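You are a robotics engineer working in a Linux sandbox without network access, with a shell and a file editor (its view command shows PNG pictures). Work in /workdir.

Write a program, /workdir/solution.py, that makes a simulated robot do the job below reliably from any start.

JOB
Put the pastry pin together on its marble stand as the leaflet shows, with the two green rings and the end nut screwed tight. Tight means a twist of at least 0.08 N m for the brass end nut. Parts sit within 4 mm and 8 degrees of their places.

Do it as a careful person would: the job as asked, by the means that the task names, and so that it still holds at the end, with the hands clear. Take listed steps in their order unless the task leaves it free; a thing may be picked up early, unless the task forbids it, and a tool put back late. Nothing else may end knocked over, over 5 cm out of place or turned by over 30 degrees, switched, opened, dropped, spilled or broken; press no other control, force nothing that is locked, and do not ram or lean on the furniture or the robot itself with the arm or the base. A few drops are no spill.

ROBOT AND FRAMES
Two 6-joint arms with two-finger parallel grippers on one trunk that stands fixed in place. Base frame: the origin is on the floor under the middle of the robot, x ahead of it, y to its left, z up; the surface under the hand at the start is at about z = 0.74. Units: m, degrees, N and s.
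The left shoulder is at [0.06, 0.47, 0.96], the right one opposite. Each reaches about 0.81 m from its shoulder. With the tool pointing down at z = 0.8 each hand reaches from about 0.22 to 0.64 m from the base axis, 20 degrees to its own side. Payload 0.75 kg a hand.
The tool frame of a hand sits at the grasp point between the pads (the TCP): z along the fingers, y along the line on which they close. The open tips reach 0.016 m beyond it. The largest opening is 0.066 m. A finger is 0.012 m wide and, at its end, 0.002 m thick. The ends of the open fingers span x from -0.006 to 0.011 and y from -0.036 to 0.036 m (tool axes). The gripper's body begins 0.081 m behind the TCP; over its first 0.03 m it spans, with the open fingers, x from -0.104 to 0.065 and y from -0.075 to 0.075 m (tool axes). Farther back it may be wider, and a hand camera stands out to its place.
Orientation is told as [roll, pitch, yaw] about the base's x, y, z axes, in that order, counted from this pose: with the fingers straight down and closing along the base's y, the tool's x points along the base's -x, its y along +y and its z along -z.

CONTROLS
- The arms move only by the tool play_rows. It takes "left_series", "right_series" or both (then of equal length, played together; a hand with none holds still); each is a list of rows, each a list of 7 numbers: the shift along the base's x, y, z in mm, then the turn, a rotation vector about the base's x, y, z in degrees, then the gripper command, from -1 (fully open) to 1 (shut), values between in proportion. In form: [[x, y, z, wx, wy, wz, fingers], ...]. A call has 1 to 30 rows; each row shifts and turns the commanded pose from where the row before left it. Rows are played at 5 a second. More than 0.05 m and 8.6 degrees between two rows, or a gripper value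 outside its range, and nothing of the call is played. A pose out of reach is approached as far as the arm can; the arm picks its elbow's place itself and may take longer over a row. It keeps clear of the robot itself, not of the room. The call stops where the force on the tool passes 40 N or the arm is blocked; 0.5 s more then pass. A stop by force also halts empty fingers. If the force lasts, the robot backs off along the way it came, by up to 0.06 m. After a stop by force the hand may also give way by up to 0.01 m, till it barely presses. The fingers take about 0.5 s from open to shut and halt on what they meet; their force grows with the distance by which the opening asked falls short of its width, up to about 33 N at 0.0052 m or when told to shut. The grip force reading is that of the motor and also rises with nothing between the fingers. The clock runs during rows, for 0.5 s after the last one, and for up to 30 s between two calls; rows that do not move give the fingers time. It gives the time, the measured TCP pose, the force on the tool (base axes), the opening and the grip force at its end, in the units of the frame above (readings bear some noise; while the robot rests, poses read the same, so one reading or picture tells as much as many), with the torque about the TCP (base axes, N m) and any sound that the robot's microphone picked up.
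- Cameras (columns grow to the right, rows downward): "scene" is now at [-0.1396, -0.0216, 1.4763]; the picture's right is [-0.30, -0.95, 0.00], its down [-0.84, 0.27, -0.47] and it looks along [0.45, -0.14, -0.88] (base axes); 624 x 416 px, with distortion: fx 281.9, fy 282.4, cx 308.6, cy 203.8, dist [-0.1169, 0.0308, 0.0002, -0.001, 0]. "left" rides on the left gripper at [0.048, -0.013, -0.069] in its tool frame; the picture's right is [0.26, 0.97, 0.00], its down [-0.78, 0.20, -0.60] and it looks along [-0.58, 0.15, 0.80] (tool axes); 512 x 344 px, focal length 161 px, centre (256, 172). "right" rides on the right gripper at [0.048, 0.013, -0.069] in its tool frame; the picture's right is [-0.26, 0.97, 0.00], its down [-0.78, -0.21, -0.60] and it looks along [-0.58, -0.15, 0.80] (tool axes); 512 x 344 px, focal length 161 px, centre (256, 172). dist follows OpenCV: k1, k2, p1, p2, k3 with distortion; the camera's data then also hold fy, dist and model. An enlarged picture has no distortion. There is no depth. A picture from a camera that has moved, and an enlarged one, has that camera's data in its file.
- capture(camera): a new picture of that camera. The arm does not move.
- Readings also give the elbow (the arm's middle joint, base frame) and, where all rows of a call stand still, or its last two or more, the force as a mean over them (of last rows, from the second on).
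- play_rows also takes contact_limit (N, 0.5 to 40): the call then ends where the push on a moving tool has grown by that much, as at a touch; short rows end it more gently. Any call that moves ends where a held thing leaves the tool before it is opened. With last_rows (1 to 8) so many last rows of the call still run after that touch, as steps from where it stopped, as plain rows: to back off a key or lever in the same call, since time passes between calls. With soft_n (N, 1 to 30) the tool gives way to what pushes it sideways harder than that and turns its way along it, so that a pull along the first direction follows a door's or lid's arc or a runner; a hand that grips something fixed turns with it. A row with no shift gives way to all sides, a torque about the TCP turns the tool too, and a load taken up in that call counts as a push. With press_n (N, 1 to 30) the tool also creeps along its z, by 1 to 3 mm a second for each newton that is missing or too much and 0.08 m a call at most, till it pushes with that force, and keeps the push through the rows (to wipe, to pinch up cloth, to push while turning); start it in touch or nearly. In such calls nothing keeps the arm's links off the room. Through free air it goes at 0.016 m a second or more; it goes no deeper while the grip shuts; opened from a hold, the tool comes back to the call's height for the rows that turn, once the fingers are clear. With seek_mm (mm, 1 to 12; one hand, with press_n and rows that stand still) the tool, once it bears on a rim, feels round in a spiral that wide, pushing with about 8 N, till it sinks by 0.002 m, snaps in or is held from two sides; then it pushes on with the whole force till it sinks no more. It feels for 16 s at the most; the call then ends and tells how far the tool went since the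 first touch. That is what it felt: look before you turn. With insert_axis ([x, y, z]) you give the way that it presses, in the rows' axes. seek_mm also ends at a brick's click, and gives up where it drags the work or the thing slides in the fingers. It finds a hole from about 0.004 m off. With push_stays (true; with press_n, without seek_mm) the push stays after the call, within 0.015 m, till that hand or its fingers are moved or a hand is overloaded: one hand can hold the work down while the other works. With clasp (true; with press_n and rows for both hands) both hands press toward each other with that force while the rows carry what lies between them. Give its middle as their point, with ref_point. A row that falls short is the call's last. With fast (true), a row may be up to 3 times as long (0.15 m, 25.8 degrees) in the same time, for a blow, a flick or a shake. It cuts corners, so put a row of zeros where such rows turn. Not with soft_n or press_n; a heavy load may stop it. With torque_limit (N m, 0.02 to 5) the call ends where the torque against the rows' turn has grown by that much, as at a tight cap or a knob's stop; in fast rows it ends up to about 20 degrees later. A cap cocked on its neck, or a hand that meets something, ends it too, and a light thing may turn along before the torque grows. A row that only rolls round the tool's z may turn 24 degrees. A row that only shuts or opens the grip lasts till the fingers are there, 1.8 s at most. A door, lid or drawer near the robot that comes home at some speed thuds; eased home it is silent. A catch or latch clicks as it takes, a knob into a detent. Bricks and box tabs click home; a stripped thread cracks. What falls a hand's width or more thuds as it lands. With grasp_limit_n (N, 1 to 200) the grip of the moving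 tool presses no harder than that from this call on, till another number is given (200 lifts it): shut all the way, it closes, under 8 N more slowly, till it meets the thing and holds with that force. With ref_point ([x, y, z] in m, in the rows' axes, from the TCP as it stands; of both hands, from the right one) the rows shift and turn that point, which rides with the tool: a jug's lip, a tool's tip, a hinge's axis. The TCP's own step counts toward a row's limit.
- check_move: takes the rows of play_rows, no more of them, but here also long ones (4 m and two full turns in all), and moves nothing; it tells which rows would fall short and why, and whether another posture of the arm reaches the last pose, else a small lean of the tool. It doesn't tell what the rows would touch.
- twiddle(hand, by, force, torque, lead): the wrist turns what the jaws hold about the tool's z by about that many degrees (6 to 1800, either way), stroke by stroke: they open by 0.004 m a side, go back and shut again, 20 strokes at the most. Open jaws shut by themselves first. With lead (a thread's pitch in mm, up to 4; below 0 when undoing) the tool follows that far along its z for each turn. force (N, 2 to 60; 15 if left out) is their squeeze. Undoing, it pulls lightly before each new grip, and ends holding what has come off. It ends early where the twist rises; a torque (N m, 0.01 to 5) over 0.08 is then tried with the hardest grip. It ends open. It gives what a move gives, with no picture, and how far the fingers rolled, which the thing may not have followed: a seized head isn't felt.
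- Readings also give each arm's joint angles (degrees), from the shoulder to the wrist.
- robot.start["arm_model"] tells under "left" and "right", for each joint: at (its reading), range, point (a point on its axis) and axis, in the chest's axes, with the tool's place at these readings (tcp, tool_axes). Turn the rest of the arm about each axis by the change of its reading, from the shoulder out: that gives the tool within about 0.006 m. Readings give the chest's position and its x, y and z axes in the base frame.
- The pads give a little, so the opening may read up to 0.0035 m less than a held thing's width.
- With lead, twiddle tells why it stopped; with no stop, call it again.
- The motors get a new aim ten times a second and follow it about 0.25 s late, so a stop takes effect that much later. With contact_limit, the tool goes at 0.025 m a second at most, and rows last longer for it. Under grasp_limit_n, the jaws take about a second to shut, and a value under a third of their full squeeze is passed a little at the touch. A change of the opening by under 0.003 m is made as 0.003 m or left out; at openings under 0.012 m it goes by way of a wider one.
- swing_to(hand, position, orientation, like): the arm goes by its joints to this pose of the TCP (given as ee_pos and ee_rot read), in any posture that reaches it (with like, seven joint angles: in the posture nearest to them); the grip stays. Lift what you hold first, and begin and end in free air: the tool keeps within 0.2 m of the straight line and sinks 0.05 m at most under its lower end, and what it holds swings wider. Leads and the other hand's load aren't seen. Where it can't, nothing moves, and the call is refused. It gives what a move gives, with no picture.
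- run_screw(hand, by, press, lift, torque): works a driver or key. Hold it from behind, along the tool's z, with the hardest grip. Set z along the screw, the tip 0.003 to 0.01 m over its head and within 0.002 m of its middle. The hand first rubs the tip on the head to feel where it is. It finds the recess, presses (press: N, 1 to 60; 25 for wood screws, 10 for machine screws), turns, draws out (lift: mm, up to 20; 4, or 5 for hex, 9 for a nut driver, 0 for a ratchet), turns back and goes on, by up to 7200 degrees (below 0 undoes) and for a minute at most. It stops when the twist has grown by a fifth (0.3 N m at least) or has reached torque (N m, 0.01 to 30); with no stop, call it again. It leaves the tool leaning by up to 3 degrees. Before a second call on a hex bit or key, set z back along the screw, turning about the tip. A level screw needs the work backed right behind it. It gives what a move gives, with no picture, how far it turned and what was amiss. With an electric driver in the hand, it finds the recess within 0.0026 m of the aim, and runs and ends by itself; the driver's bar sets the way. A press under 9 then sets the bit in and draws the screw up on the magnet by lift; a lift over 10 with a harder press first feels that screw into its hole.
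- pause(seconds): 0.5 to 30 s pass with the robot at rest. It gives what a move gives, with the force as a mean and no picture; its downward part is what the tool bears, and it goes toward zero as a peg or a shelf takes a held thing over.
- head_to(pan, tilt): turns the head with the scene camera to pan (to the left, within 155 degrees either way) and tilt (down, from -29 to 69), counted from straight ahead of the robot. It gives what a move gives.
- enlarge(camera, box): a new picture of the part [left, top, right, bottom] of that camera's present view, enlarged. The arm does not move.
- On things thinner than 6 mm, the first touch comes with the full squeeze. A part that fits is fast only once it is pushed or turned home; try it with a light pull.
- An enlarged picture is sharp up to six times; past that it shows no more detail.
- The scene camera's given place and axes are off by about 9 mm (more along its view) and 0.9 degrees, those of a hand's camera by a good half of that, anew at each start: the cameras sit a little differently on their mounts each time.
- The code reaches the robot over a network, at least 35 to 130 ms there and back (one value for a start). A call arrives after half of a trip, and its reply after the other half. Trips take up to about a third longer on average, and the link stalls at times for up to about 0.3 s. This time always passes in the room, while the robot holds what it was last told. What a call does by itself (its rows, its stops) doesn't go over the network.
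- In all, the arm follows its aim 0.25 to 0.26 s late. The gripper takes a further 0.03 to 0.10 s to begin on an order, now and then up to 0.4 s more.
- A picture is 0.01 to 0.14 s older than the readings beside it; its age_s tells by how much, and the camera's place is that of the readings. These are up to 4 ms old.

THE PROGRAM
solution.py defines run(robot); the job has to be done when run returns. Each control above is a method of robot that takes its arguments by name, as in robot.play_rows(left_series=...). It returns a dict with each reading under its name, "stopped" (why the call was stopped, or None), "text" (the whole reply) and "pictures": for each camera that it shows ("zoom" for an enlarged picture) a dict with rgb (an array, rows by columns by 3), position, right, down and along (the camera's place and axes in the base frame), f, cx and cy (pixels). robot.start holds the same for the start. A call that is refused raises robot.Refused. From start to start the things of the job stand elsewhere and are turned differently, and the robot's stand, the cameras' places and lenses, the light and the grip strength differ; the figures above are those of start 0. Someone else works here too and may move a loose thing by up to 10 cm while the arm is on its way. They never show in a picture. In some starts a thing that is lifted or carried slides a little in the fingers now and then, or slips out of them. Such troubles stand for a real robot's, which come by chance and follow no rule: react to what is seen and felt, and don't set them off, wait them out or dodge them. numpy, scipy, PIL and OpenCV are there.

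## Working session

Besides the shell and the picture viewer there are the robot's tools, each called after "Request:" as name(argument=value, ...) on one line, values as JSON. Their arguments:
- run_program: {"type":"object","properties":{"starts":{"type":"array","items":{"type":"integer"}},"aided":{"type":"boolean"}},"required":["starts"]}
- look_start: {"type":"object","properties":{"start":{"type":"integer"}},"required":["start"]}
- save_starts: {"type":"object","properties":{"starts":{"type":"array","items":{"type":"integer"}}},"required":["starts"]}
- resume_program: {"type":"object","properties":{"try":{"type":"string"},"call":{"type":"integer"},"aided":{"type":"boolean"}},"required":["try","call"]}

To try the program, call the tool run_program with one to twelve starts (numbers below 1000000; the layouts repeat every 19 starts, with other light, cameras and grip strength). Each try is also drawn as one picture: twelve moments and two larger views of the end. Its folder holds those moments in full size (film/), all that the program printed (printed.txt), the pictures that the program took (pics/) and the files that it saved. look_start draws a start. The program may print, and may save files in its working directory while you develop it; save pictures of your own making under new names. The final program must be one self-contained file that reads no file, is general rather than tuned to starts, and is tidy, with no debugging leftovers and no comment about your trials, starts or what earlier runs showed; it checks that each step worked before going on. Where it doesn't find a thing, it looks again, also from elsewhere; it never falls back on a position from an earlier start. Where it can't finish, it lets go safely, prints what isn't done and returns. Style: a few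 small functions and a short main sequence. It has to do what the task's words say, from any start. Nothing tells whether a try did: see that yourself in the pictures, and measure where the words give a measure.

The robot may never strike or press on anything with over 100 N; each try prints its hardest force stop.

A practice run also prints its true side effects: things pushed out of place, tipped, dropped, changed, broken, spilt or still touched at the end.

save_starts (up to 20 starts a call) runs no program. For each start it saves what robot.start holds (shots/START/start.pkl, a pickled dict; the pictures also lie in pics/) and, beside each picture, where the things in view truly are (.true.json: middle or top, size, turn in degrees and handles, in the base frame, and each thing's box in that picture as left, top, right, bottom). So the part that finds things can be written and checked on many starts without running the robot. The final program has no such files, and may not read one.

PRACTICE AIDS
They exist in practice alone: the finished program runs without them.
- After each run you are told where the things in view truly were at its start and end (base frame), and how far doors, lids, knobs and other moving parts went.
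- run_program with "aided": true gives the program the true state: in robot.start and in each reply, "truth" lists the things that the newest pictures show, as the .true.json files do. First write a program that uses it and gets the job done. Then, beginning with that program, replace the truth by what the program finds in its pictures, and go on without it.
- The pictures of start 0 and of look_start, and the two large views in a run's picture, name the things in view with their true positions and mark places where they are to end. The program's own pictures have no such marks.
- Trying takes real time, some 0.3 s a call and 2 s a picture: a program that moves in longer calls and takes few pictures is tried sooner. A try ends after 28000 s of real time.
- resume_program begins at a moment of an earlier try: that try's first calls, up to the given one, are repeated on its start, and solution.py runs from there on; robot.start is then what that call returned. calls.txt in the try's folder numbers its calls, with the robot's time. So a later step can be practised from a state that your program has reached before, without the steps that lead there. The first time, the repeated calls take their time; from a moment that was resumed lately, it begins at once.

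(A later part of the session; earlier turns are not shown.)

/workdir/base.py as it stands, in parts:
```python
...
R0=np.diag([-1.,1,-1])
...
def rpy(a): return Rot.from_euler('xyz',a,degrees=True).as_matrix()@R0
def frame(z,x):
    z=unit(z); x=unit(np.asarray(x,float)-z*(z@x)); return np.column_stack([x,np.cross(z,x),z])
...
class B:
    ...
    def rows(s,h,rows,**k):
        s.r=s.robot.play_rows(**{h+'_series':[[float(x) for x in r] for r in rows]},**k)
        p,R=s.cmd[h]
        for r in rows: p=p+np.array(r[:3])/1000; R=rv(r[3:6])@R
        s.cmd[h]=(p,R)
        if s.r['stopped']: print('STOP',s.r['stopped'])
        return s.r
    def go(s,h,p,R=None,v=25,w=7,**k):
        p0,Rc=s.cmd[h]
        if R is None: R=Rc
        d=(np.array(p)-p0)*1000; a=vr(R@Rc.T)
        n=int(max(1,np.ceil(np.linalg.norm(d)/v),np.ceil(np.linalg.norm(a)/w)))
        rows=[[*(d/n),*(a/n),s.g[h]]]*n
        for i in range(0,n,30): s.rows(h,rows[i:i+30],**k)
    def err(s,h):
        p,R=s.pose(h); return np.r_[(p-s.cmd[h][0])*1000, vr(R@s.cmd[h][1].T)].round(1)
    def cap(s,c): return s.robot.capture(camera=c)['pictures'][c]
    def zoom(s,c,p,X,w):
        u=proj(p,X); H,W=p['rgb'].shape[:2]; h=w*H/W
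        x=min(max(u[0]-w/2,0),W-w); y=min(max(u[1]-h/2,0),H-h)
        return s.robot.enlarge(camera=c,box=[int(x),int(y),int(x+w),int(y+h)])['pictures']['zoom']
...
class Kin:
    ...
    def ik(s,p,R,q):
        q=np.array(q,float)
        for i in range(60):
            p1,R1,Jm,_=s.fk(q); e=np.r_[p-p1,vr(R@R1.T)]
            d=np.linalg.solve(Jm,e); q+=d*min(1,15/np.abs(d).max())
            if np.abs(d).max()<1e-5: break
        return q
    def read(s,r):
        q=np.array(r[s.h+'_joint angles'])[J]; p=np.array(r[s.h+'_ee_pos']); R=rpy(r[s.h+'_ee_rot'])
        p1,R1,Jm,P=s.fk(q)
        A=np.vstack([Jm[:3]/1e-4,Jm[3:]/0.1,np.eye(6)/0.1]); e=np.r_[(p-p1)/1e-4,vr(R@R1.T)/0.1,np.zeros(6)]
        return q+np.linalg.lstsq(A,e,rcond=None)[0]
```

```bash
cd /workdir; python3 -c "import matplotlib" ; python3 -c "
import pickle,numpy as np
np.set_printoptions(precision=2,suppress=True,linewidth=200)
L=pickle.load(open('runs/004_start0/jlog.pkl','rb')) if __import__('os').path.exists('runs/004_start0/jlog.pkl') else None
for j in range(6):
    l=[x for x in L if x[0][0]==j]
    print('J',j,'err',np.array([ (x[2]-x[1])[j] for x in l]))
    print('    all after big+',l[0][2]-l[0][1],' end dn',l[12][2]-l[12][1],'end',l[-1][2]-l[-1][1], l[-1][3]['right_ft_force'])
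"; ls runs/004_start0
```

```text
J 0 err [0.26 0.5  0.76 0.82 0.88 0.78 0.78 0.75 0.86 0.71 0.66 0.81 0.85 0.77 0.52 0.27 0.2  0.06 0.17 0.15 0.26 0.2  0.19 0.22 0.21 0.18]
    all after big+ [ 0.26 -0.66 -0.18 -2.75 -0.56  3.23]  end dn [ 0.85 -0.65  0.27 -2.61 -0.48  2.9 ] end [ 0.18 -0.62  0.29 -2.57 -0.71  2.92] [-0.5, -1.3, -1.1]
J 1 err [-0.86 -0.47 -0.21  0.03  0.26  0.26  0.13  0.31  0.2   0.34  0.26  0.48  0.6   0.45  0.21 -0.08 -0.33 -0.59 -0.78 -0.97 -0.92 -0.94 -1.06 -0.96 -1.05 -1.17]
    all after big+ [ 0.24 -0.86  0.3  -2.77 -0.61  3.01]  end dn [ 0.35  0.6   0.26 -2.8  -0.39  3.29] end [ 0.38 -1.17  0.21 -2.73 -0.68  3.28] [-1.1, -0.5, 3.1]
J 2 err [ 0.07  0.31  0.54  0.79  0.94  0.72  0.91  0.74  0.8   1.04  0.81  0.87  0.9   0.8   0.47  0.21  0.04 -0.15 -0.35 -0.16 -0.24 -0.3  -0.4  -0.4  -0.44 -0.07]
    all after big+ [ 0.37 -1.1   0.07 -2.79 -0.62  3.3 ]  end dn [ 0.45 -0.91  0.9  -2.87 -0.5   3.21] end [ 0.4  -0.67 -0.07 -2.68 -0.3   2.9 ] [1.5, 1.5, 0.9]
J 3 err [-3.5  -3.07 -2.71 -3.05 -2.8  -3.32 -2.86 -3.54 -3.16 -2.93 -2.66 -3.31 -2.89 -2.77 -3.24 -3.49 -2.83 -3.08 -3.34 -2.82 -3.24 -3.07 -3.15 -3.4  -2.84 -3.09]
    all after big+ [ 0.42 -0.63 -0.08 -3.5  -0.28  3.21]  end dn [ 0.4  -0.62 -0.   -2.89 -0.35  3.4 ] end [ 0.44 -0.59  0.07 -3.09 -0.36  3.31] [-0.2, 0.4, 1.9]
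J 4 err [-0.56 -0.07 -0.4  -0.11  0.14  0.05 -0.23  0.03 -0.21  0.03 -0.06  0.17 -0.3  -0.   -0.41 -0.19 -0.43 -0.58 -0.32 -0.55 -0.3  -0.5  -0.75 -0.54 -0.18 -0.2 ]
    all after big+ [ 0.44 -0.6   0.12 -2.6  -0.56  3.  ]  end dn [ 0.41 -0.54 -0.04 -2.64 -0.3   3.33] end [ 0.42 -0.5   0.03 -3.35 -0.2   3.53] [-1.5, -1.4, -1.5]
J 5 err [3.1  3.38 3.62 3.37 3.51 3.74 3.34 3.76 3.68 3.93 4.2  3.83 3.69 3.92 3.65 3.42 3.39 3.19 2.97 3.11 3.16 3.28 3.32 3.41 3.16 3.32]
    all after big+ [ 0.42 -0.5   0.03 -3.21 -0.21  3.1 ]  end dn [ 0.42 -0.54  0.05 -3.   -0.38  3.69] end [ 0.41 -0.55  0.08 -3.09 -0.3   3.32] [0.7, 0.2, -0.3]
calls.txt
film
film.png
jlog.pkl
pics
printed.txt
solution.pyTraceback (most recent call last):
  File "<string>", line 1, in <module>
    import matplotlib
ModuleNotFoundError: No module named 'matplotlib'
```

```bash
cd /workdir; cat > an1.py <<'EOF'
exec(open('base.py').read())
np.set_printoptions(precision=2,suppress=True,linewidth=200)
L=pickle.load(open('runs/004_start0/jlog.pkl','rb'))
st=pickle.load(open('shots/0/start.pkl','rb')); K=Kin(st,'right')
for x in L[0:14]+L[78:92]:
    r=x[3]; q=np.array(r['right_joint angles'])[J]
    qp=K.ik(np.array(r['right_ee_pos']),rpy(r['right_ee_rot']),q)
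    print(x[0],q-x[1],qp-q,r['right_ee_pos'],r['right_ee_rot'],r['right_elbow'],r['time_s'])
EOF
python3 an1.py
```

```text
(0, 'big') [ 0.28 -0.61 -0.19 -2.79 -0.59  3.2 ] [-0.02 -0.05  0.03  0.1   0.04  0.  ] [0.3744, -0.0794, 0.902] [0.1, 43.6, -86.8] [0.188, -0.3689, 1.2189] 7.6
(0, 'dn') [ 0.53 -0.61 -0.19 -2.69 -0.39  3.1 ] [-0.   -0.08  0.12  0.06 -0.14 -0.03] [0.3738, -0.0795, 0.9018] [0.1, 43.6, -86.7] [0.188, -0.3689, 1.2189] 8.4
(0, 'dn') [ 0.78 -0.61 -0.09 -3.19 -0.59  3.5 ] [-0.   -0.1   0.02 -0.05 -0.06  0.03] [0.3742, -0.0805, 0.901] [0.2, 43.2, -86.7] [0.188, -0.3689, 1.2189] 9.2
(0, 'dn') [ 0.83 -0.61 -0.09 -2.89 -0.39  3.4 ] [ 0.02 -0.07  0.02 -0.05 -0.08  0.13] [0.3748, -0.081, 0.9013] [-0.2, 43.4, -87.2] [0.1891, -0.3688, 1.2189] 9.9
(0, 'dn') [ 0.88 -0.61  0.01 -2.79 -0.39  3.3 ] [ 0.01 -0.02 -0.1  -0.13  0.07  0.12] [0.3757, -0.0821, 0.901] [-0.3, 43.4, -87.3] [0.189, -0.37, 1.2192] 10.7
(0, 'dn') [ 0.83 -0.61  0.01 -2.79 -0.39  3.1 ] [-0.08 -0.01  0.01  0.11  0.11 -0.14] [0.3777, -0.0842, 0.9007] [-0.2, 43.5, -87.4] [0.1898, -0.3709, 1.2189] 11.7
(0, 'dn') [ 0.78 -0.61  0.21 -2.69 -0.39  2.9 ] [ 0.01 -0.05  0.01  0.02 -0.05  0.03] [0.3788, -0.086, 0.8999] [-0.2, 43.4, -87.7] [0.1898, -0.3709, 1.2189] 12.5
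(0, 'dn') [ 0.73 -0.61  0.21 -2.69 -0.29  2.9 ] [ 0.04 -0.05  0.04  0.03 -0.07  0.03] [0.3803, -0.0876, 0.8998] [-0.3, 43.4, -88.0] [0.1912, -0.3722, 1.219] 13.3
(0, 'dn') [ 0.88 -0.61  0.21 -2.69 -0.49  2.9 ] [-0.01 -0.04  0.04  0.06 -0.05 -0.04] [0.3819, -0.0884, 0.8997] [-0.1, 43.4, -88.1] [0.1912, -0.3722, 1.219] 14.1
(0, 'dn') [ 0.73 -0.61  0.21 -2.69 -0.49  2.9 ] [-0.02 -0.04  0.02  0.03  0.07 -0.01] [0.3843, -0.0907, 0.8998] [-0.2, 43.4, -88.5] [0.192, -0.3732, 1.219] 14.9
(0, 'dn') [ 0.68 -0.61  0.21 -2.69 -0.19  2.9 ] [ 0.   -0.07  0.09  0.05 -0.14  0.04] [0.3855, -0.0924, 0.8997] [-0.4, 43.4, -88.9] [0.1919, -0.3739, 1.219] 15.7
(0, 'dn') [ 0.83 -0.61  0.21 -2.69 -0.49  2.9 ] [-0.01 -0.06  0.06  0.07 -0.02  0.02] [0.387, -0.093, 0.8997] [-0.2, 43.4, -89.0] [0.1919, -0.3739, 1.219] 16.5
(0, 'dn') [ 0.88 -0.61  0.21 -2.59 -0.49  2.9 ] [-0.02 -0.05  0.08 -0.01 -0.03 -0.01] [0.3883, -0.0942, 0.8996] [-0.2, 43.4, -89.2] [0.1932, -0.3741, 1.2191] 17.3
(0, 'big') [ 0.78 -0.61  0.21 -2.59 -0.59  2.9 ] [-0.   -0.07  0.11  0.    0.02 -0.09] [0.4143, -0.1186, 0.8996] [-0.1, 43.4, -93.2] [0.1989, -0.384, 1.2191] 18.3
(3, 'big') [ 0.38 -0.61 -0.09 -3.49 -0.29  3.2 ] [ 0.05 -0.02 -0.02 -0.11  0.02  0.11] [0.3993, -0.0962, 0.9066] [-2.5, 45.6, -94.1] [0.195, -0.378, 1.2189] 71.7
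(3, 'dn') [ 0.38 -0.61 -0.09 -3.04 -0.39  3.2 ] [ 0.05 -0.03  0.   -0.13  0.08  0.1 ] [0.3994, -0.096, 0.9068] [-2.6, 45.7, -94.3] [0.195, -0.378, 1.2189] 72.5
(3, 'dn') [ 0.38 -0.61 -0.09 -2.69 -0.39  3.2 ] [ 0.06 -0.04  0.05 -0.03 -0.01  0.  ] [0.3995, -0.0958, 0.9069] [-2.6, 45.8, -94.4] [0.195, -0.378, 1.2189] 73.3
(3, 'dn') [ 0.38 -0.61 -0.09 -3.04 -0.29  3.4 ] [ 0.05 -0.03  0.04 -0.05 -0.02  0.07] [0.3991, -0.0968, 0.9059] [-2.5, 45.4, -94.1] [0.195, -0.3779, 1.2181] 74.0
(3, 'dn') [ 0.38 -0.61 -0.09 -2.79 -0.29  3.4 ] [ 0.05 -0.03  0.04 -0.05 -0.02  0.07] [0.3991, -0.0968, 0.9059] [-2.5, 45.4, -94.1] [0.195, -0.3779, 1.2181] 74.8
(3, 'dn') [ 0.38 -0.61 -0.09 -3.34 -0.49  3.6 ] [ 0.05 -0.03  0.1   0.05 -0.03  0.01] [0.3994, -0.0982, 0.9044] [-2.0, 44.9, -93.6] [0.195, -0.3779, 1.2181] 75.6
(3, 'dn') [ 0.38 -0.61 -0.09 -2.89 -0.39  3.6 ] [ 0.03 -0.01  0.11  0.18 -0.06 -0.13] [0.3993, -0.0978, 0.9047] [-2.2, 45.1, -93.8] [0.195, -0.3779, 1.2181] 76.4
(3, 'dn') [ 0.38 -0.61  0.01 -3.54 -0.29  3.6 ] [ 0.05 -0.04 -0.04 -0.09  0.02  0.11] [0.3985, -0.0994, 0.9034] [-1.7, 44.4, -92.8] [0.195, -0.3779, 1.2181] 77.3
(3, 'dn') [ 0.38 -0.61  0.01 -3.19 -0.29  3.6 ] [ 0.05 -0.06  0.   -0.01 -0.03  0.11] [0.3985, -0.0992, 0.9036] [-1.8, 44.5, -93.0] [0.195, -0.3779, 1.2181] 78.1
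(3, 'dn') [ 0.38 -0.61 -0.09 -2.94 -0.19  3.6 ] [ 0.05 -0.02  0.04 -0.04 -0.01  0.14] [0.3984, -0.0991, 0.9036] [-1.9, 44.5, -93.0] [0.195, -0.3779, 1.2181] 78.9
(3, 'dn') [ 0.38 -0.61  0.01 -2.69 -0.49  3.4 ] [ 0.04  0.   -0.04  0.03 -0.02  0.05] [0.3994, -0.0992, 0.9033] [-1.4, 44.5, -92.7] [0.195, -0.3779, 1.2181] 79.7
(3, 'dn') [ 0.38 -0.61  0.01 -3.34 -0.39  3.4 ] [ 0.03 -0.01 -0.02  0.    0.06  0.08] [0.3985, -0.1008, 0.9018] [-1.0, 43.9, -91.8] [0.195, -0.3779, 1.2181] 80.5
(3, 'dn') [ 0.38 -0.61  0.01 -2.89 -0.39  3.4 ] [ 0.02  0.01 -0.07 -0.08  0.12  0.08] [0.3986, -0.1005, 0.9021] [-1.1, 44.0, -91.9] [0.195, -0.3779, 1.2181] 81.3
(3, 'big') [ 0.38 -0.61  0.01 -2.79 -0.39  3.5 ] [ 0.02  0.    0.02  0.04 -0.01 -0.  ] [0.398, -0.1073, 0.8957] [1.3, 41.4, -88.2] [0.195, -0.3779, 1.2181] 82.1
```

```bash
cd /workdir; cat > exp.py <<'EOF'
def run(robot):
    b=B(robot)
    b.go('left',[0.3,0.4,1.0],R0)
    h='right'; K=Kin(robot.start,h)
    log=[]
    b.go(h,[0.40,-0.1,0.90],frame([0,1,-1],[0,1,1]))
    def step(rows,tag,**k):
        b.rows(h,[list(r)+[-1] for r in rows],**k)
        q=K.read(b.r)
        log.append((tag,K.ik(*b.cmd[h],q),q,b.err(h),{k:v for k,v in b.r.items() if k not in('pictures','truth')}))
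    for i in range(20): step([[0,1,0,0,0,0]],'1mm')
    for i in range(6): step([[0,0,0,0,0,0]]*3,'still')
    for i in range(8):
        step([[0,-20,0,0,0,0]],'back')
        step([[0,20,0,0,0,0]],'fwd')
    for i in range(8):
        step([[0,-20,0,0,0,0]],'back')
        step([[0,2,0,0,0,0]]*10,'slow')
    for i in range(8):
        step([[0,-20,0,0,0,0]],'back')
        step([[0,2/3,0,0,0,0]]*30,'vslow')
    step([[0,-20,0,0,0,0]],'back')
    for i in range(20): step([[0,.25,0,0,0,0]]*4,'4x.25')
    pickle.dump(log,open('jlog.pkl','wb'))
EOF
cat base.py exp.py > solution.py; cat > an1.py <<'EOF'
import sys,glob
exec(open('base.py').read())
np.set_printoptions(precision=2,suppress=True,linewidth=200,floatmode='fixed',sign=' ')
L=pickle.load(open(sorted(glob.glob('runs/*/jlog.pkl'))[-1],'rb'))
for x in L:
    if x[0]!='back': print(x[0],x[2]-x[1],x[3],x[4]['right_ft_force'])
EOF
```

```text
(no output)
```

Request:
run_program(starts=[0], aided=true)

```text
start 0: the program ran to its end; ended at 157 s after 97 calls; force stops 0; side effects: none; picture: runs/005_start0/film.png
truly, at the start (base frame, m): marble pin stand middle [0.475, -0.059, 0.762], turned -92.0 degrees; pin barrel middle [0.396, 0.02, 0.781], turned 179.0 degrees; green gauge ring middle [0.412, -0.172, 0.744], turned -97.0 degrees; green gauge ring middle [0.318, -0.255, 0.744], turned 119.0 degrees; handled axle middle [0.327, -0.029, 0.766], turned 85.0 degrees; loose pin handle middle [0.383, 0.217, 0.775], turned -93.0 degrees; brass end nut middle [0.322, 0.279, 0.749], turned 49.0 degrees; notched rest middle [0.365, -0.03, 0.754], turned -91.0 degrees; orange gauge ring middle [0.475, 0.215, 0.744], turned -90.0 degrees; tamarind ball middle [0.39, 0.317, 0.755],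 turned -97.0 degrees; orange gauge ring middle [0.475, -0.245, 0.744], turned -90.0 degrees; coconut tart middle [0.475, 0.317, 0.751], turned -90.0 degrees; pastry pin leaflet middle [0.654, 0.035, 0.873], turned -97.0 degrees; coconut tart middle [0.39, 0.393, 0.751], turned -97.0 degrees; pink coconut square middle [0.56, 0.317, 0.754], turned -83.0 degrees; coconut drop middle [0.475, 0.393, 0.754], turned -90.0 degrees
truly, at the end (base frame, m): marble pin stand middle [0.475, -0.059, 0.762], turned -92.0 degrees; pin barrel middle [0.396, 0.02, 0.781], turned 179.0 degrees; green gauge ring middle [0.412, -0.172, 0.744], turned -97.0 degrees; green gauge ring middle [0.318, -0.255, 0.744], turned 119.0 degrees; handled axle middle [0.327, -0.029, 0.766], turned 85.0 degrees; loose pin handle middle [0.383, 0.217, 0.775], turned -93.0 degrees; brass end nut middle [0.322, 0.279, 0.749], turned 49.0 degrees; notched rest middle [0.365, -0.03, 0.754], turned -91.0 degrees; orange gauge ring middle [0.475, -0.245, 0.744], turned -90.0 degrees; coconut tart middle [0.39, 0.393, 0.751], turned -97.0 degrees; tamarind ball middle [0.39, 0.317, 0.755], turned -97.0 degrees; pastry pin leaflet middle [0.654, 0.035, 0.873], turned -97.0 degrees; short divider middle [0.302, 0.575, 0.759], turned -90.0 degrees; short divider middle [0.331, 0.575, 0.759], turned -90.0 degrees; short divider middle [0.36, 0.575, 0.759], turned -90.0 degrees; coconut drop middle [0.475, 0.393, 0.754], turned -90.0 degrees
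```

```bash
cd /workdir; python3 an1.py
```

```text
1mm [ 0.12 -0.63 -0.47 -3.43 -0.14  3.58] [ 1.50 -3.30  2.40 -1.70 -0.10 -0.60] [-0.4, -2.4, 2.4]
1mm [ 0.13 -0.70 -0.31 -3.38 -0.19  3.43] [ 1.00 -3.60  2.20 -1.70 -0.10 -0.50] [-0.5, -1.7, 2.0]
1mm [ 0.11 -0.78 -0.15 -3.35 -0.23  3.37] [ 0.60 -4.10  2.00 -1.70 -0.10 -0.50] [-1.3, -1.1, 2.7]
1mm [ 0.15 -0.87  0.01 -3.30 -0.17  3.53] [-0.50 -4.20  2.00 -1.70  0.10 -0.60] [-1.6, -2.9, 2.1]
1mm [ 0.14 -0.91  0.16 -3.19 -0.32  3.47] [-0.50 -4.60  1.60 -1.70  0.10 -0.70] [-1.3, -1.9, 2.2]
1mm [ 0.03 -0.98  0.29 -3.06 -0.35  3.33] [-0.20 -5.40  1.70 -1.70  0.10 -0.80] [-0.5, -1.0, 2.9]
1mm [ 0.05 -1.01  0.46 -3.02 -0.39  3.17] [-0.90 -5.70  1.10 -1.70  0.10 -0.70] [-3.1, -3.0, 1.9]
1mm [ 0.05 -0.93  0.59 -2.95 -0.40  3.06] [-1.50 -6.00 -0.20 -1.80  0.20 -0.80] [-3.9, -4.0, 2.1]
1mm [ 0.11 -1.03  0.75 -2.91 -0.43  2.90] [-2.40 -6.10 -0.20 -1.80  0.10 -0.60] [-2.4, -4.0, 1.7]
1mm [ 0.05 -1.02  0.84 -2.91 -0.33  2.95] [-2.70 -6.70 -0.70 -1.90  0.30 -0.60] [-6.6, -6.4, 0.5]
1mm [-0.05 -1.11  0.97 -2.84 -0.30  2.80] [-2.70 -7.50 -0.60 -1.80  0.30 -0.60] [-7.3, -5.8, 0.3]
1mm [ 0.05 -1.08  0.87 -2.88 -0.30  2.95] [-2.90 -6.70 -0.40 -1.80  0.30 -0.60] [-6.2, -5.9, 0.8]
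1mm [ 0.17 -1.00  0.86 -2.85 -0.46  2.94] [-3.10 -6.00 -0.90 -1.90  0.20 -0.70] [-6.4, -5.8, 0.3]
1mm [ 0.11 -1.05  0.84 -2.88 -0.38  2.97] [-2.80 -6.30 -0.40 -1.80  0.20 -0.70] [-5.7, -6.1, 0.5]
1mm [ 0.19 -0.92  0.77 -2.84 -0.42  3.00] [-3.00 -5.60 -1.10 -1.80  0.30 -0.60] [-6.7, -5.7, 1.0]
1mm [ 0.12 -0.99  0.79 -2.88 -0.41  3.06] [-2.60 -6.10 -0.70 -1.80  0.30 -0.70] [-6.4, -6.2, -0.3]
1mm [ 0.14 -0.83  0.68 -2.87 -0.38  3.03] [-2.40 -5.70 -1.30 -1.90  0.30 -0.70] [-6.8, -6.3, 0.7]
1mm [ 0.04 -0.84  0.66 -2.93 -0.35  3.04] [-1.70 -6.30 -1.20 -1.90  0.30 -0.70] [-6.9, -6.0, 0.7]
1mm [ 0.15 -0.73  0.63 -2.88 -0.39  2.98] [-2.30 -5.50 -1.90 -1.90  0.30 -0.60] [-7.0, -6.0, 0.7]
1mm [ 0.20 -0.83  0.76 -2.83 -0.47  3.03] [-2.80 -5.50 -1.70 -1.90  0.30 -0.70] [-5.9, -5.5, 0.9]
still [ 0.19 -0.77  0.60 -2.89 -0.45  3.04] [-2.20 -5.20 -1.40 -1.80  0.20 -0.70] [-6.3, -6.2, 0.4]
still [ 0.20 -0.76  0.55 -2.89 -0.43  3.06] [-2.10 -5.00 -1.20 -1.80  0.20 -0.70] [-6.6, -6.0, 0.6]
still [ 0.20 -0.76  0.53 -2.89 -0.43  3.07] [-2.00 -4.90 -1.10 -1.80  0.20 -0.70] [-5.7, -5.6, 0.2]
still [ 0.22 -0.74  0.48 -2.93 -0.44  3.11] [-1.90 -4.70 -1.00 -1.80  0.20 -0.70] [-5.9, -5.0, 0.2]
still [ 0.25 -0.71  0.43 -2.93 -0.43  3.12] [-1.90 -4.40 -1.00 -1.80  0.20 -0.70] [-5.7, -4.2, 0.4]
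still [ 0.26 -0.71  0.41 -2.92 -0.43  3.13] [-1.90 -4.30 -0.90 -1.80  0.20 -0.70] [-5.0, -4.9, 0.0]
fwd [ 0.40 -0.90  0.85 -2.78 -0.44  2.96] [-4.60 -4.50 -1.50 -1.80  0.30 -0.50] [-6.8, -6.4, 2.0]
fwd [ 0.28 -0.91  0.68 -2.92 -0.29  3.12] [-3.50 -4.90 -0.70 -1.80  0.40 -0.50] [-7.2, -6.2, 0.8]
fwd [ 0.12 -1.15  0.98 -2.89 -0.20  2.93] [-3.90 -6.60 -0.30 -1.80  0.40 -0.50] [-7.1, -5.5, 0.3]
fwd [ 0.19 -1.07  1.01 -2.79 -0.30  2.84] [-4.20 -6.20 -1.00 -1.80  0.40 -0.50] [-6.4, -5.2, 0.4]
fwd [ 0.28 -1.08  1.03 -2.78 -0.38  2.86] [-4.60 -5.70 -1.00 -1.80  0.40 -0.50] [-5.2, -6.4, 0.1]
fwd [ 0.37 -0.74  0.79 -2.73 -0.54  2.94] [-3.90 -4.50 -2.50 -1.90  0.40 -0.60] [-6.1, -5.9, 0.4]
fwd [ 0.36 -0.92  0.74 -2.91 -0.36  3.13] [-4.10 -4.60 -0.90 -1.80  0.40 -0.50] [-6.4, -5.8, 0.5]
fwd [ 0.22 -0.87  0.74 -2.89 -0.31  3.04] [-3.40 -5.40 -1.30 -1.80  0.40 -0.60] [-6.7, -5.6, 0.8]
slow [ 0.02 -1.04  0.77 -2.99 -0.26  3.13] [-2.20 -6.70 -0.20 -1.80  0.30 -0.70] [-6.1, -5.8, 0.5]
slow [ 0.14 -0.99  0.96 -2.82 -0.43  2.95] [-3.30 -6.40 -1.40 -1.90  0.30 -0.70] [-6.3, -5.9, 0.8]
slow [ 0.20 -1.03  0.86 -2.93 -0.41  3.15] [-3.30 -5.90 -0.70 -1.90  0.30 -0.70] [-6.5, -6.1, 1.8]
slow [ 0.18 -0.80  0.63 -2.93 -0.43  3.14] [-2.30 -5.40 -1.40 -1.90  0.30 -0.70] [-7.1, -6.9, 0.6]
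slow [ 0.09 -0.96  0.80 -2.89 -0.35  3.04] [-2.60 -6.30 -0.90 -1.80  0.30 -0.70] [-7.1, -7.5, 1.5]
slow [ 0.09 -1.01  0.89 -2.91 -0.33  2.95] [-3.00 -6.60 -1.00 -1.90  0.30 -0.60] [-7.1, -6.4, 1.2]
slow [ 0.11 -1.03  0.93 -2.89 -0.35  2.98] [-3.20 -6.60 -1.00 -1.90  0.30 -0.70] [-6.1, -5.3, 0.6]
slow [ 0.17 -0.87  0.79 -2.89 -0.43  2.96] [-2.80 -5.90 -1.60 -1.90  0.30 -0.60] [-6.6, -6.5, 0.9]
vslow [ 0.27 -0.72  0.45 -2.98 -0.47  3.24] [-2.00 -4.40 -1.10 -1.80  0.20 -0.70] [-6.4, -6.9, 0.5]
vslow [ 0.31 -0.70  0.51 -2.92 -0.53  3.15] [-2.40 -4.30 -1.60 -1.90  0.20 -0.70] [-6.7, -6.5, 1.1]
vslow [ 0.40 -0.59  0.24 -3.12 -0.51  3.46] [-1.90 -3.30 -1.20 -1.90  0.20 -0.70] [-5.8, -5.7, 1.4]
vslow [ 0.51 -0.51  0.03 -3.22 -0.44  3.75] [-2.10 -2.20 -0.90 -1.90  0.30 -0.70] [-7.5, -5.8, 0.7]
vslow [ 0.67 -0.47 -0.01 -3.20 -0.61  3.86] [-2.40 -1.10 -1.00 -1.90  0.30 -0.70] [-6.5, -6.2, 0.9]
vslow [ 0.73 -0.37 -0.08 -3.21 -0.69  3.84] [-2.40 -0.60 -1.50 -1.90  0.20 -0.70] [-7.7, -6.4, 1.3]
vslow [ 0.91 -0.23 -0.30 -3.30 -0.72  4.15] [-2.60  0.90 -1.60 -1.90  0.30 -0.70] [-6.2, -5.3, 1.2]
vslow [ 0.88 -0.06 -0.55 -3.41 -0.69  4.25] [-1.60  1.30 -1.80 -1.90  0.30 -0.70] [-7.6, -5.9, 1.7]
4x.25 [ 1.58  0.94 -1.17 -3.35 -0.88  4.65] [-3.60  6.60 -7.10 -2.20  0.80 -0.40] [5.2, 4.0, -2.8]
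4x.25 [ 1.45  0.83 -1.01 -3.32 -0.82  4.50] [-3.60  5.50 -7.00 -2.20  0.80 -0.40] [5.0, 3.4, -3.0]
4x.25 [ 1.34  0.73 -0.85 -3.25 -0.82  4.30] [-3.50  4.50 -6.90 -2.20  0.80 -0.40] [3.1, 1.9, -0.8]
4x.25 [ 1.21  0.64 -0.73 -3.21 -0.81  4.15] [-3.20  3.50 -6.80 -2.20  0.70 -0.50] [1.1, -0.2, -2.2]
4x.25 [ 1.13  0.53 -0.59 -3.21 -0.82  4.06] [-3.10  2.60 -6.60 -2.20  0.70 -0.50] [-1.5, -1.2, -1.2]
4x.25 [ 1.00  0.44 -0.49 -3.18 -0.75  3.93] [-2.90  1.70 -6.30 -2.20  0.70 -0.50] [0.2, -0.7, -2.9]
4x.25 [ 0.92  0.32 -0.35 -3.16 -0.75  3.86] [-2.90  0.90 -6.10 -2.20  0.60 -0.50] [0.1, -1.2, -1.9]
4x.25 [ 0.82  0.23 -0.25 -3.19 -0.72  4.02] [-2.70  0.00 -5.90 -2.20  0.70 -0.70] [-4.2, -2.8, -2.0]
4x.25 [ 0.85  0.14 -0.17 -3.23 -0.65  3.99] [-3.40 -0.10 -5.60 -2.20  0.70 -0.60] [-3.3, -3.3, -2.0]
4x.25 [ 0.77  0.03 -0.04 -3.17 -0.69  3.86] [-3.20 -0.80 -5.30 -2.20  0.70 -0.70] [-4.1, -2.9, -1.5]
4x.25 [ 0.72 -0.06 -0.07 -3.15 -0.66  3.89] [-2.70 -0.90 -4.30 -2.10  0.60 -0.70] [-4.9, -3.9, -0.6]
4x.25 [ 0.73 -0.15 -0.17 -3.20 -0.58  3.96] [-2.60 -0.50 -3.00 -2.00  0.50 -0.70] [-4.2, -3.9, -0.6]
4x.25 [ 0.74 -0.23 -0.09 -3.16 -0.66  3.80] [-2.60 -0.60 -2.70 -2.00  0.40 -0.70] [-5.4, -5.7, 0.4]
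4x.25 [ 0.72 -0.29 -0.05 -3.11 -0.70  3.75] [-2.50 -0.70 -2.30 -1.90  0.30 -0.70] [-5.2, -5.5, -0.2]
4x.25 [ 0.62 -0.33 -0.06 -3.10 -0.63  3.67] [-2.00 -1.20 -1.90 -1.90  0.30 -0.60] [-6.1, -5.3, -0.1]
4x.25 [ 0.64 -0.32 -0.22 -3.18 -0.60  3.76] [-1.50 -0.70 -1.20 -1.80  0.20 -0.70] [-7.4, -6.5, 0.7]
4x.25 [ 0.65 -0.39 -0.15 -3.22 -0.57  3.81] [-1.90 -0.90 -1.00 -1.80  0.20 -0.70] [-5.8, -5.9, 0.4]
4x.25 [ 0.55 -0.47 -0.03 -3.16 -0.63  3.67] [-1.50 -1.70 -0.90 -1.80  0.20 -0.80] [-4.5, -5.1, 0.8]
4x.25 [ 0.64 -0.51  0.08 -3.16 -0.66  3.62] [-2.40 -1.50 -1.10 -1.90  0.20 -0.70] [-5.6, -5.3, 1.3]
4x.25 [ 0.60 -0.55  0.12 -3.16 -0.63  3.72] [-2.40 -1.80 -1.00 -1.90  0.20 -0.70] [-7.4, -5.8, 1.0]
```

```bash
cd /workdir; cat > exp.py <<'EOF'
def run(robot):
    b=B(robot)
    b.go('left',[0.3,0.4,1.0],R0)
    h='right'; K=Kin(robot.start,h)
    log=[]
    def step(rows,tag,**k):
        b.rows(h,[list(r)+[-1] for r in rows],**k)
        q=K.read(b.r)
        log.append((tag,K.ik(*b.cmd[h],q),q,b.err(h),{k:v for k,v in b.r.items() if k not in('pictures','truth')}))
    step([[4,10,-14,0,0,0]]*10,'go')
    step([[0,0,0,0,0,3]],'yaw3')
    for i in range(3): step([[0,0,0,0,0,.14]]*30,'yaw.14')
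    for i in range(3): step([[0,0,0,0,0,.36]]*30,'yaw.36')
    step([[0,0,0,0,0,-4]]*11,'go')
    step([[0,0,0,4.5,0,0]]*10,'go')
    for i in range(16): step([[0,0,0,0,0,.2]],'yaw.2')
    for i in range(16): step([[0,0,0,0,.2,0]],'pitch.2')
    step([[0,10,0,0,0,0]],'go')
    for i in range(24): step([[0,.3,0,0,0,0]],'y.3')
    pickle.dump(log,open('jlog.pkl','wb'))
EOF
cat base.py exp.py > solution.py; sed -i "s/x\[4\]\['right_ft_force'\]/x[4]['right_ee_pos']/" an1.py
```

```text
(no output)
```

Request:
run_program(starts=[0], aided=true)

```text
start 0: the program ran to its end; ended at 97 s after 68 calls; force stops 0; side effects: none; picture: runs/006_start0/film.png
truly, at the start (base frame, m): marble pin stand middle [0.475, -0.059, 0.762], turned -92.0 degrees; pin barrel middle [0.396, 0.02, 0.781], turned 179.0 degrees; green gauge ring middle [0.412, -0.172, 0.744], turned -97.0 degrees; green gauge ring middle [0.318, -0.255, 0.744], turned 119.0 degrees; handled axle middle [0.327, -0.029, 0.766], turned 85.0 degrees; loose pin handle middle [0.383, 0.217, 0.775], turned -93.0 degrees; brass end nut middle [0.322, 0.279, 0.749], turned 49.0 degrees; notched rest middle [0.365, -0.03, 0.754], turned -91.0 degrees; orange gauge ring middle [0.475, 0.215, 0.744], turned -90.0 degrees; tamarind ball middle [0.39, 0.317, 0.755], turned -97.0 degrees; orange gauge ring middle [0.475, -0.245, 0.744], turned -90.0 degrees; coconut tart middle [0.475, 0.317, 0.751], turned -90.0 degrees; pastry pin leaflet middle [0.654, 0.035, 0.873], turned -97.0 degrees; coconut tart middle [0.39, 0.393, 0.751], turned -97.0 degrees; pink coconut square middle [0.56, 0.317, 0.754], turned -83.0 degrees; coconut drop middle [0.475, 0.393, 0.754], turned -90.0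 degrees
truly, at the end (base frame, m): marble pin stand middle [0.475, -0.059, 0.762], turned -92.0 degrees; pin barrel middle [0.396, 0.02, 0.781], turned 179.0 degrees; green gauge ring middle [0.412, -0.172, 0.744], turned -97.0 degrees; green gauge ring middle [0.318, -0.255, 0.744], turned 119.0 degrees; handled axle middle [0.327, -0.029, 0.766], turned 85.0 degrees; loose pin handle middle [0.383, 0.217, 0.775], turned -93.0 degrees; brass end nut middle [0.322, 0.279, 0.749], turned 49.0 degrees; notched rest middle [0.365, -0.03, 0.754], turned -91.0 degrees; orange gauge ring middle [0.475, -0.245, 0.744], turned -90.0 degrees; coconut tart middle [0.39, 0.393, 0.751], turned -97.0 degrees; tamarind ball middle [0.39, 0.317, 0.755], turned -97.0 degrees; pastry pin leaflet middle [0.654, 0.035, 0.873], turned -97.0 degrees; short divider middle [0.302, 0.575, 0.759], turned -90.0 degrees; short divider middle [0.331, 0.575, 0.759], turned -90.0 degrees; short divider middle [0.36, 0.575, 0.759], turned -90.0 degrees; coconut drop middle [0.475, 0.393, 0.754], turned -90.0 degrees
```

```bash
cd /workdir; python3 an1.py
```

```text
go [-0.34 -0.73  1.59 -0.10 -0.31 -0.32] [-1.70 -6.60 -1.60 -0.40  0.30  0.00] [0.4002, -0.1153, 0.9001]
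yaw3 [-0.28 -0.66  1.55 -0.18 -0.66  0.56] [-1.00 -5.40 -2.00 -0.30 -0.00 -0.80] [0.4009, -0.1141, 0.8997]
yaw.14 [-0.23 -0.45  1.28 -0.01 -0.60  0.58] [-1.10 -4.10 -2.50 -0.10  0.10 -0.80] [0.4008, -0.1128, 0.8992]
yaw.14 [-0.25 -0.37  1.05  0.16 -0.38  0.41] [-1.20 -3.60 -2.00 -0.10  0.30 -0.70] [0.4007, -0.1123, 0.8997]
yaw.14 [-0.25 -0.35  1.06  0.17 -0.61  0.53] [-0.70 -3.10 -2.30  0.00  0.20 -0.80] [0.4012, -0.1118, 0.8994]
yaw.36 [-0.31 -0.22  0.93  0.60 -0.41  0.12] [-1.50 -2.50 -2.70  0.10  0.60 -0.60] [0.4004, -0.1112, 0.899]
yaw.36 [-0.37 -0.11  0.78  0.67 -0.18  0.06] [-1.40 -2.90 -2.90  0.10  0.80 -0.60] [0.4005, -0.1116, 0.8988]
yaw.36 [-0.44 -0.01  0.61  0.98 -0.04 -0.18] [-1.60 -2.40 -3.00  0.20  1.10 -0.50] [0.4003, -0.1111, 0.8987]
go [-0.04 -0.28  1.07 -0.11 -0.66 -0.49] [-1.30 -2.40 -2.90 -0.10 -0.00  0.50] [0.4006, -0.1111, 0.8988]
go [ 0.46  0.49  0.44 -0.31 -0.67  1.05] [-3.20  0.40 -7.30 -0.80  0.80 -0.60] [0.3987, -0.1083, 0.8944]
yaw.2 [ 0.34  0.38  0.80  0.66 -0.79  0.13] [-3.30  0.30 -6.80 -0.20  0.80 -0.70] [0.3986, -0.1084, 0.8949]
yaw.2 [ 0.38  0.31  0.92  0.72 -0.80  0.22] [-4.00  0.30 -6.80 -0.20  0.90 -0.80] [0.3979, -0.1084, 0.8949]
yaw.2 [ 0.40  0.24  1.04  0.83 -0.93  0.25] [-4.10  0.30 -6.70 -0.20  1.00 -0.90] [0.3978, -0.1084, 0.895]
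yaw.2 [ 0.32  0.18  1.14  0.68 -0.40  0.34] [-5.90 -0.50 -6.70 -0.30  1.40 -0.60] [0.396, -0.1092, 0.895]
yaw.2 [ 0.35  0.10  1.22  0.73 -0.57  0.41] [-5.80 -0.50 -6.50 -0.30  1.30 -0.80] [0.3961, -0.1092, 0.8952]
yaw.2 [ 0.37  0.03  1.31  0.80 -0.75  0.51] [-5.70 -0.50 -6.40 -0.30  1.30 -1.00] [0.3962, -0.1092, 0.8953]
yaw.2 [ 0.37 -0.06  1.39  0.48 -0.53  0.43] [-6.80 -1.20 -6.50 -0.50  1.20 -0.60] [0.3951, -0.1099, 0.8952]
yaw.2 [ 0.40 -0.12  1.46  0.55 -0.72  0.53] [-6.60 -1.10 -6.30 -0.50  1.20 -0.80] [0.3953, -0.1098, 0.8954]
yaw.2 [ 0.43 -0.20  1.54  0.59 -0.90  0.61] [-6.40 -1.10 -6.10 -0.50  1.10 -1.00] [0.3955, -0.1098, 0.8956]
yaw.2 [ 0.43 -0.23  1.62  0.88 -0.87 -0.40] [-6.80 -0.70 -5.70 -0.20  0.70 -0.40] [0.3951, -0.1094, 0.896]
yaw.2 [ 0.35 -0.32  1.51  0.87 -0.67 -0.32] [-6.40 -0.80 -4.30 -0.00  0.70 -0.40] [0.3955, -0.1095, 0.8974]
yaw.2 [ 0.37 -0.39  1.59  0.93 -0.81 -0.22] [-6.30 -0.80 -4.10 -0.00  0.70 -0.60] [0.3956, -0.1095, 0.8976]
yaw.2 [ 0.39 -0.45  1.68  1.00 -1.00 -0.12] [-6.10 -0.80 -4.00 -0.00  0.70 -0.80] [0.3958, -0.1095, 0.8977]
yaw.2 [ 0.40 -0.51  1.61  1.10 -0.71 -0.33] [-6.80 -0.20 -2.90  0.10  0.70 -0.50] [0.3951, -0.1089, 0.8988]
yaw.2 [ 0.40 -0.55  1.66  1.13 -0.79 -0.26] [-6.70 -0.30 -2.80  0.10  0.70 -0.60] [0.3952, -0.109, 0.8989]
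yaw.2 [ 0.35 -0.63  1.53  0.81 -0.73 -0.16] [-6.00 -0.70 -1.90  0.10  0.50 -0.50] [0.3959, -0.1094, 0.8998]
pitch.2 [ 0.41 -0.67  1.35  0.53 -0.81 -0.22] [-5.30 -0.30 -1.10 -0.10  0.10 -0.30] [0.3966, -0.109, 0.9006]
pitch.2 [ 0.31 -0.58  1.31  0.58 -0.47 -0.25] [-5.70 -0.70 -1.40 -0.10  0.40 -0.20] [0.3962, -0.1094, 0.9003]
pitch.2 [ 0.34 -0.61  1.43  0.61 -0.65 -0.43] [-5.80 -0.80 -1.80 -0.10  0.20 -0.20] [0.3961, -0.1095, 0.8999]
pitch.2 [ 0.36 -0.69  1.50  0.69 -0.86 -0.51] [-5.50 -0.70 -1.50  0.00 -0.00 -0.30] [0.3964, -0.1094, 0.9002]
pitch.2 [ 0.38 -0.77  1.57  0.69 -0.50 -0.40] [-7.10 -0.70 -1.00  0.10  0.30 -0.10] [0.3948, -0.1094, 0.9007]
pitch.2 [ 0.41 -0.85  1.67  0.73 -0.68 -0.56] [-7.00 -0.70 -0.90  0.10  0.10 -0.10] [0.3949, -0.1094, 0.9008]
pitch.2 [ 0.21 -0.63  1.42  0.78 -0.33 -0.68] [-6.00 -1.10 -1.10  0.10  0.30  0.00] [0.3959, -0.1098, 0.9006]
pitch.2 [ 0.24 -0.71  1.52  0.82 -0.51 -0.84] [-5.90 -1.10 -1.00  0.10  0.10  0.00] [0.396, -0.1098, 0.9007]
pitch.2 [ 0.27 -0.75  1.56  0.85 -0.67 -0.99] [-5.70 -1.00 -0.90  0.10 -0.10  0.00] [0.3962, -0.1097, 0.9008]
pitch.2 [ 0.16 -0.65  1.54  0.88 -0.40 -0.89] [-5.90 -1.50 -1.40  0.20  0.20  0.00] [0.396, -0.1102, 0.9003]
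pitch.2 [ 0.16 -0.76  1.71  0.92 -0.73 -0.95] [-5.50 -1.90 -1.50  0.20  0.00 -0.20] [0.3964, -0.1106, 0.9002]
pitch.2 [ 0.20 -0.61  1.62  0.98 -0.51 -0.88] [-6.20 -1.30 -2.00  0.20  0.30 -0.10] [0.3957, -0.11, 0.8997]
pitch.2 [ 0.24 -0.69  1.71  1.00 -0.73 -1.06] [-6.00 -1.30 -1.90  0.20  0.00 -0.10] [0.3959, -0.11, 0.8998]
pitch.2 [ 0.22 -0.56  1.47  1.00 -0.42 -0.80] [-6.00 -0.70 -1.50  0.20  0.30 -0.10] [0.3959, -0.1094, 0.9002]
pitch.2 [ 0.24 -0.62  1.53  1.03 -0.56 -0.96] [-5.80 -0.70 -1.40  0.20  0.10 -0.10] [0.3961, -0.1094, 0.9003]
pitch.2 [ 0.25 -0.68  1.61  1.08 -0.73 -1.07] [-5.60 -0.70 -1.30  0.30 -0.10 -0.10] [0.3963, -0.1094, 0.9004]
go [-0.45 -0.72  1.80  1.14 -0.69 -1.01] [-2.00 -5.30 -1.80  0.20  0.20 -0.90] [0.3999, -0.104, 0.8999]
y.3 [-0.44 -0.72  1.79  1.11 -0.68 -0.96] [-2.00 -5.30 -1.80  0.20  0.20 -0.90] [0.3999, -0.1037, 0.8999]
y.3 [-0.46 -0.74  1.66  1.02 -0.61 -0.73] [-1.60 -5.20 -1.10  0.20  0.30 -0.90] [0.4003, -0.1033, 0.9006]
y.3 [-0.48 -0.76  1.69  1.02 -0.63 -0.76] [-1.50 -5.40 -1.10  0.20  0.20 -1.00] [0.4004, -0.1032, 0.9006]
y.3 [-0.51 -0.78  1.70  1.01 -0.59 -0.82] [-1.50 -5.60 -1.00  0.20  0.20 -0.90] [0.4004, -0.1031, 0.9007]
y.3 [-0.45 -0.77  1.73  1.03 -0.71 -0.87] [-1.60 -5.30 -1.20  0.20  0.10 -0.90] [0.4003, -0.1025, 0.9005]
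y.3 [-0.43 -0.80  1.77  1.04 -0.72 -0.89] [-1.80 -5.30 -1.20  0.20  0.10 -0.90] [0.4001, -0.1022, 0.9005]
y.3 [-0.35 -0.78  1.79  1.04 -0.66 -0.72] [-2.60 -4.90 -1.40  0.20  0.30 -0.90] [0.3993, -0.1015, 0.9003]
y.3 [-0.36 -0.83  1.84  1.06 -0.77 -0.75] [-2.40 -5.00 -1.30  0.20  0.20 -1.00] [0.3995, -0.1013, 0.9004]
y.3 [-0.39 -0.82  1.84  1.06 -0.72 -0.82] [-2.40 -5.20 -1.40  0.20  0.20 -0.90] [0.3995, -0.1012, 0.9003]
y.3 [-0.42 -0.83  1.84  1.06 -0.69 -0.85] [-2.30 -5.40 -1.30  0.20  0.20 -0.90] [0.3996, -0.1011, 0.9004]
y.3 [-0.42 -0.73  1.74  1.04 -0.71 -0.82] [-1.80 -5.20 -1.60  0.20  0.20 -0.90] [0.4001, -0.1006, 0.9001]
y.3 [-0.45 -0.75  1.76  1.06 -0.70 -0.85] [-1.70 -5.40 -1.50  0.20  0.20 -0.90] [0.4002, -0.1005, 0.9002]
y.3 [-0.44 -0.76  1.77  1.05 -0.76 -0.90] [-1.60 -5.40 -1.50  0.20  0.10 -0.90] [0.4003, -0.1002, 0.9002]
y.3 [-0.43 -0.75  1.77  1.08 -0.78 -0.93] [-1.60 -5.20 -1.50  0.20  0.10 -0.90] [0.4003, -0.0997, 0.9002]
y.3 [-0.43 -0.78  1.79  1.09 -0.76 -0.95] [-1.70 -5.30 -1.40  0.20  0.10 -0.90] [0.4002, -0.0995, 0.9003]
y.3 [-0.37 -0.74  1.83  1.11 -0.77 -0.90] [-2.30 -5.00 -1.90  0.20  0.20 -0.90] [0.3996, -0.0989, 0.8998]
y.3 [-0.40 -0.75  1.83  1.11 -0.74 -0.92] [-2.20 -5.20 -1.80  0.20  0.20 -0.90] [0.3997, -0.0988, 0.8999]
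y.3 [-0.35 -0.79  1.84  1.05 -0.72 -0.76] [-2.60 -5.00 -1.60  0.20  0.30 -0.90] [0.3993, -0.0983, 0.9001]
y.3 [-0.36 -0.80  1.86  1.06 -0.79 -0.82] [-2.40 -5.10 -1.60  0.20  0.20 -0.90] [0.3995, -0.0981, 0.9001]
y.3 [-0.38 -0.82  1.87  1.06 -0.75 -0.85] [-2.40 -5.30 -1.50  0.20  0.20 -0.90] [0.3995, -0.098, 0.9002]
y.3 [-0.41 -0.82  1.90  1.07 -0.75 -0.89] [-2.30 -5.50 -1.60  0.20  0.20 -0.90] [0.3996, -0.0979, 0.9001]
y.3 [-0.44 -0.85  1.92  1.08 -0.74 -0.93] [-2.20 -5.70 -1.50  0.20  0.20 -0.90] [0.3997, -0.0978, 0.9002]
y.3 [-0.43 -0.83  1.94  1.11 -0.76 -0.96] [-2.30 -5.70 -1.70  0.20  0.20 -0.90] [0.3996, -0.0975, 0.9]
y.3 [-0.47 -0.85  1.94  1.10 -0.72 -0.99] [-2.20 -5.90 -1.60  0.20  0.20 -0.90] [0.3997, -0.0974, 0.9001]
```

```bash
cd /workdir; python3 - <<'EOF'
s=open('base.py').read()
s=s.replace("""        rows=[[*(d/n),*(a/n),s.g[h]]]*n
""","""        rows=[[*(np.round(d*(i+1)/n,1)-np.round(d*i/n,1)),*(np.round(a*(i+1)/n,2)-np.round(a*i/n,2)),s.g[h]] for i in range(n)]
""")
open('base.py','w').write(s)
EOF
cat > exp.py <<'EOF'
def tilt(head,th):
    hd=np.array([np.cos(np.radians(head)),np.sin(np.radians(head)),0]); t=np.radians(th)
    return frame(hd*np.sin(t)+[0,0,-np.cos(t)],hd*np.cos(t)+[0,0,np.sin(t)])
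def run(robot):
    b=B(robot); log=[]
    C={k:np.array(v[0]['centre']) for k,v in b.T.items()}
    robot.head_to(pan=0,tilt=50)
    b.go('left',[0.3,0.45,1.0],R0); b.go('right',[0.3,-0.42,1.0],R0)
    def keep(tag,p): log.append((tag,p,{k:v for k,v in b.r.items() if k not in('pictures','truth')}))
    p=b.cap('scene'); keep('scene',p)
    for X,w in [(C['marble pin stand'],100),(C['pin barrel'],100),(C['handled axle']+[0,-.12,0],100),(C['handled axle']+[0,.14,0],100),(C['loose pin handle']*.5+C['brass end nut']*.5,100),(C['green gauge ring'],100)]:
        keep('sz',b.zoom('scene',p,X,w))
    def view(h,pos,R,X,ws):
        b.go(h,pos,R); print(h,b.err(h),b.r[h+'_joint angles'])
        p=b.cap(h); keep(h,p)
        for w in ws: keep(h+'z',b.zoom(h,p,X,w))
    st=C['marble pin stand']
    view('right',st+[0,-0.03,0.09],tilt(90,35),st,[250])
    view('right',st+[0,-0.10,0.09],tilt(90,35),st,[250])
    view('right',C['green gauge ring']+[0,0,0.05],tilt(90,35),C['green gauge ring'],[150])
    b.go('right',[0.4,-0.25,0.95],R0)
    view('right',C['pin barrel']+[0,-0.14,0.04],tilt(-90,-45),C['pin barrel']+[0,-0.09,0],[150])
    view('right',st+[0,-0.14,0.06],tilt(-90,-45),st+[0,-0.04,0],[200])
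    b.go('right',[0.3,-0.42,1.0],R0)
    view('left',C['loose pin handle']+[0,0,0.08],tilt(-90,35),C['loose pin handle'],[120])
    view('left',C['brass end nut']+[0,0.03,0.05],tilt(-90,25),C['brass end nut'],[100])
    view('left',C['handled axle']+[0,0.16,0.09],tilt(-90,25),C['handled axle']+[0,0.16,0],[100])
    pickle.dump(log,open('views.pkl','wb'))
EOF
cat base.py exp.py > solution.py
```

```text
(no output)
```

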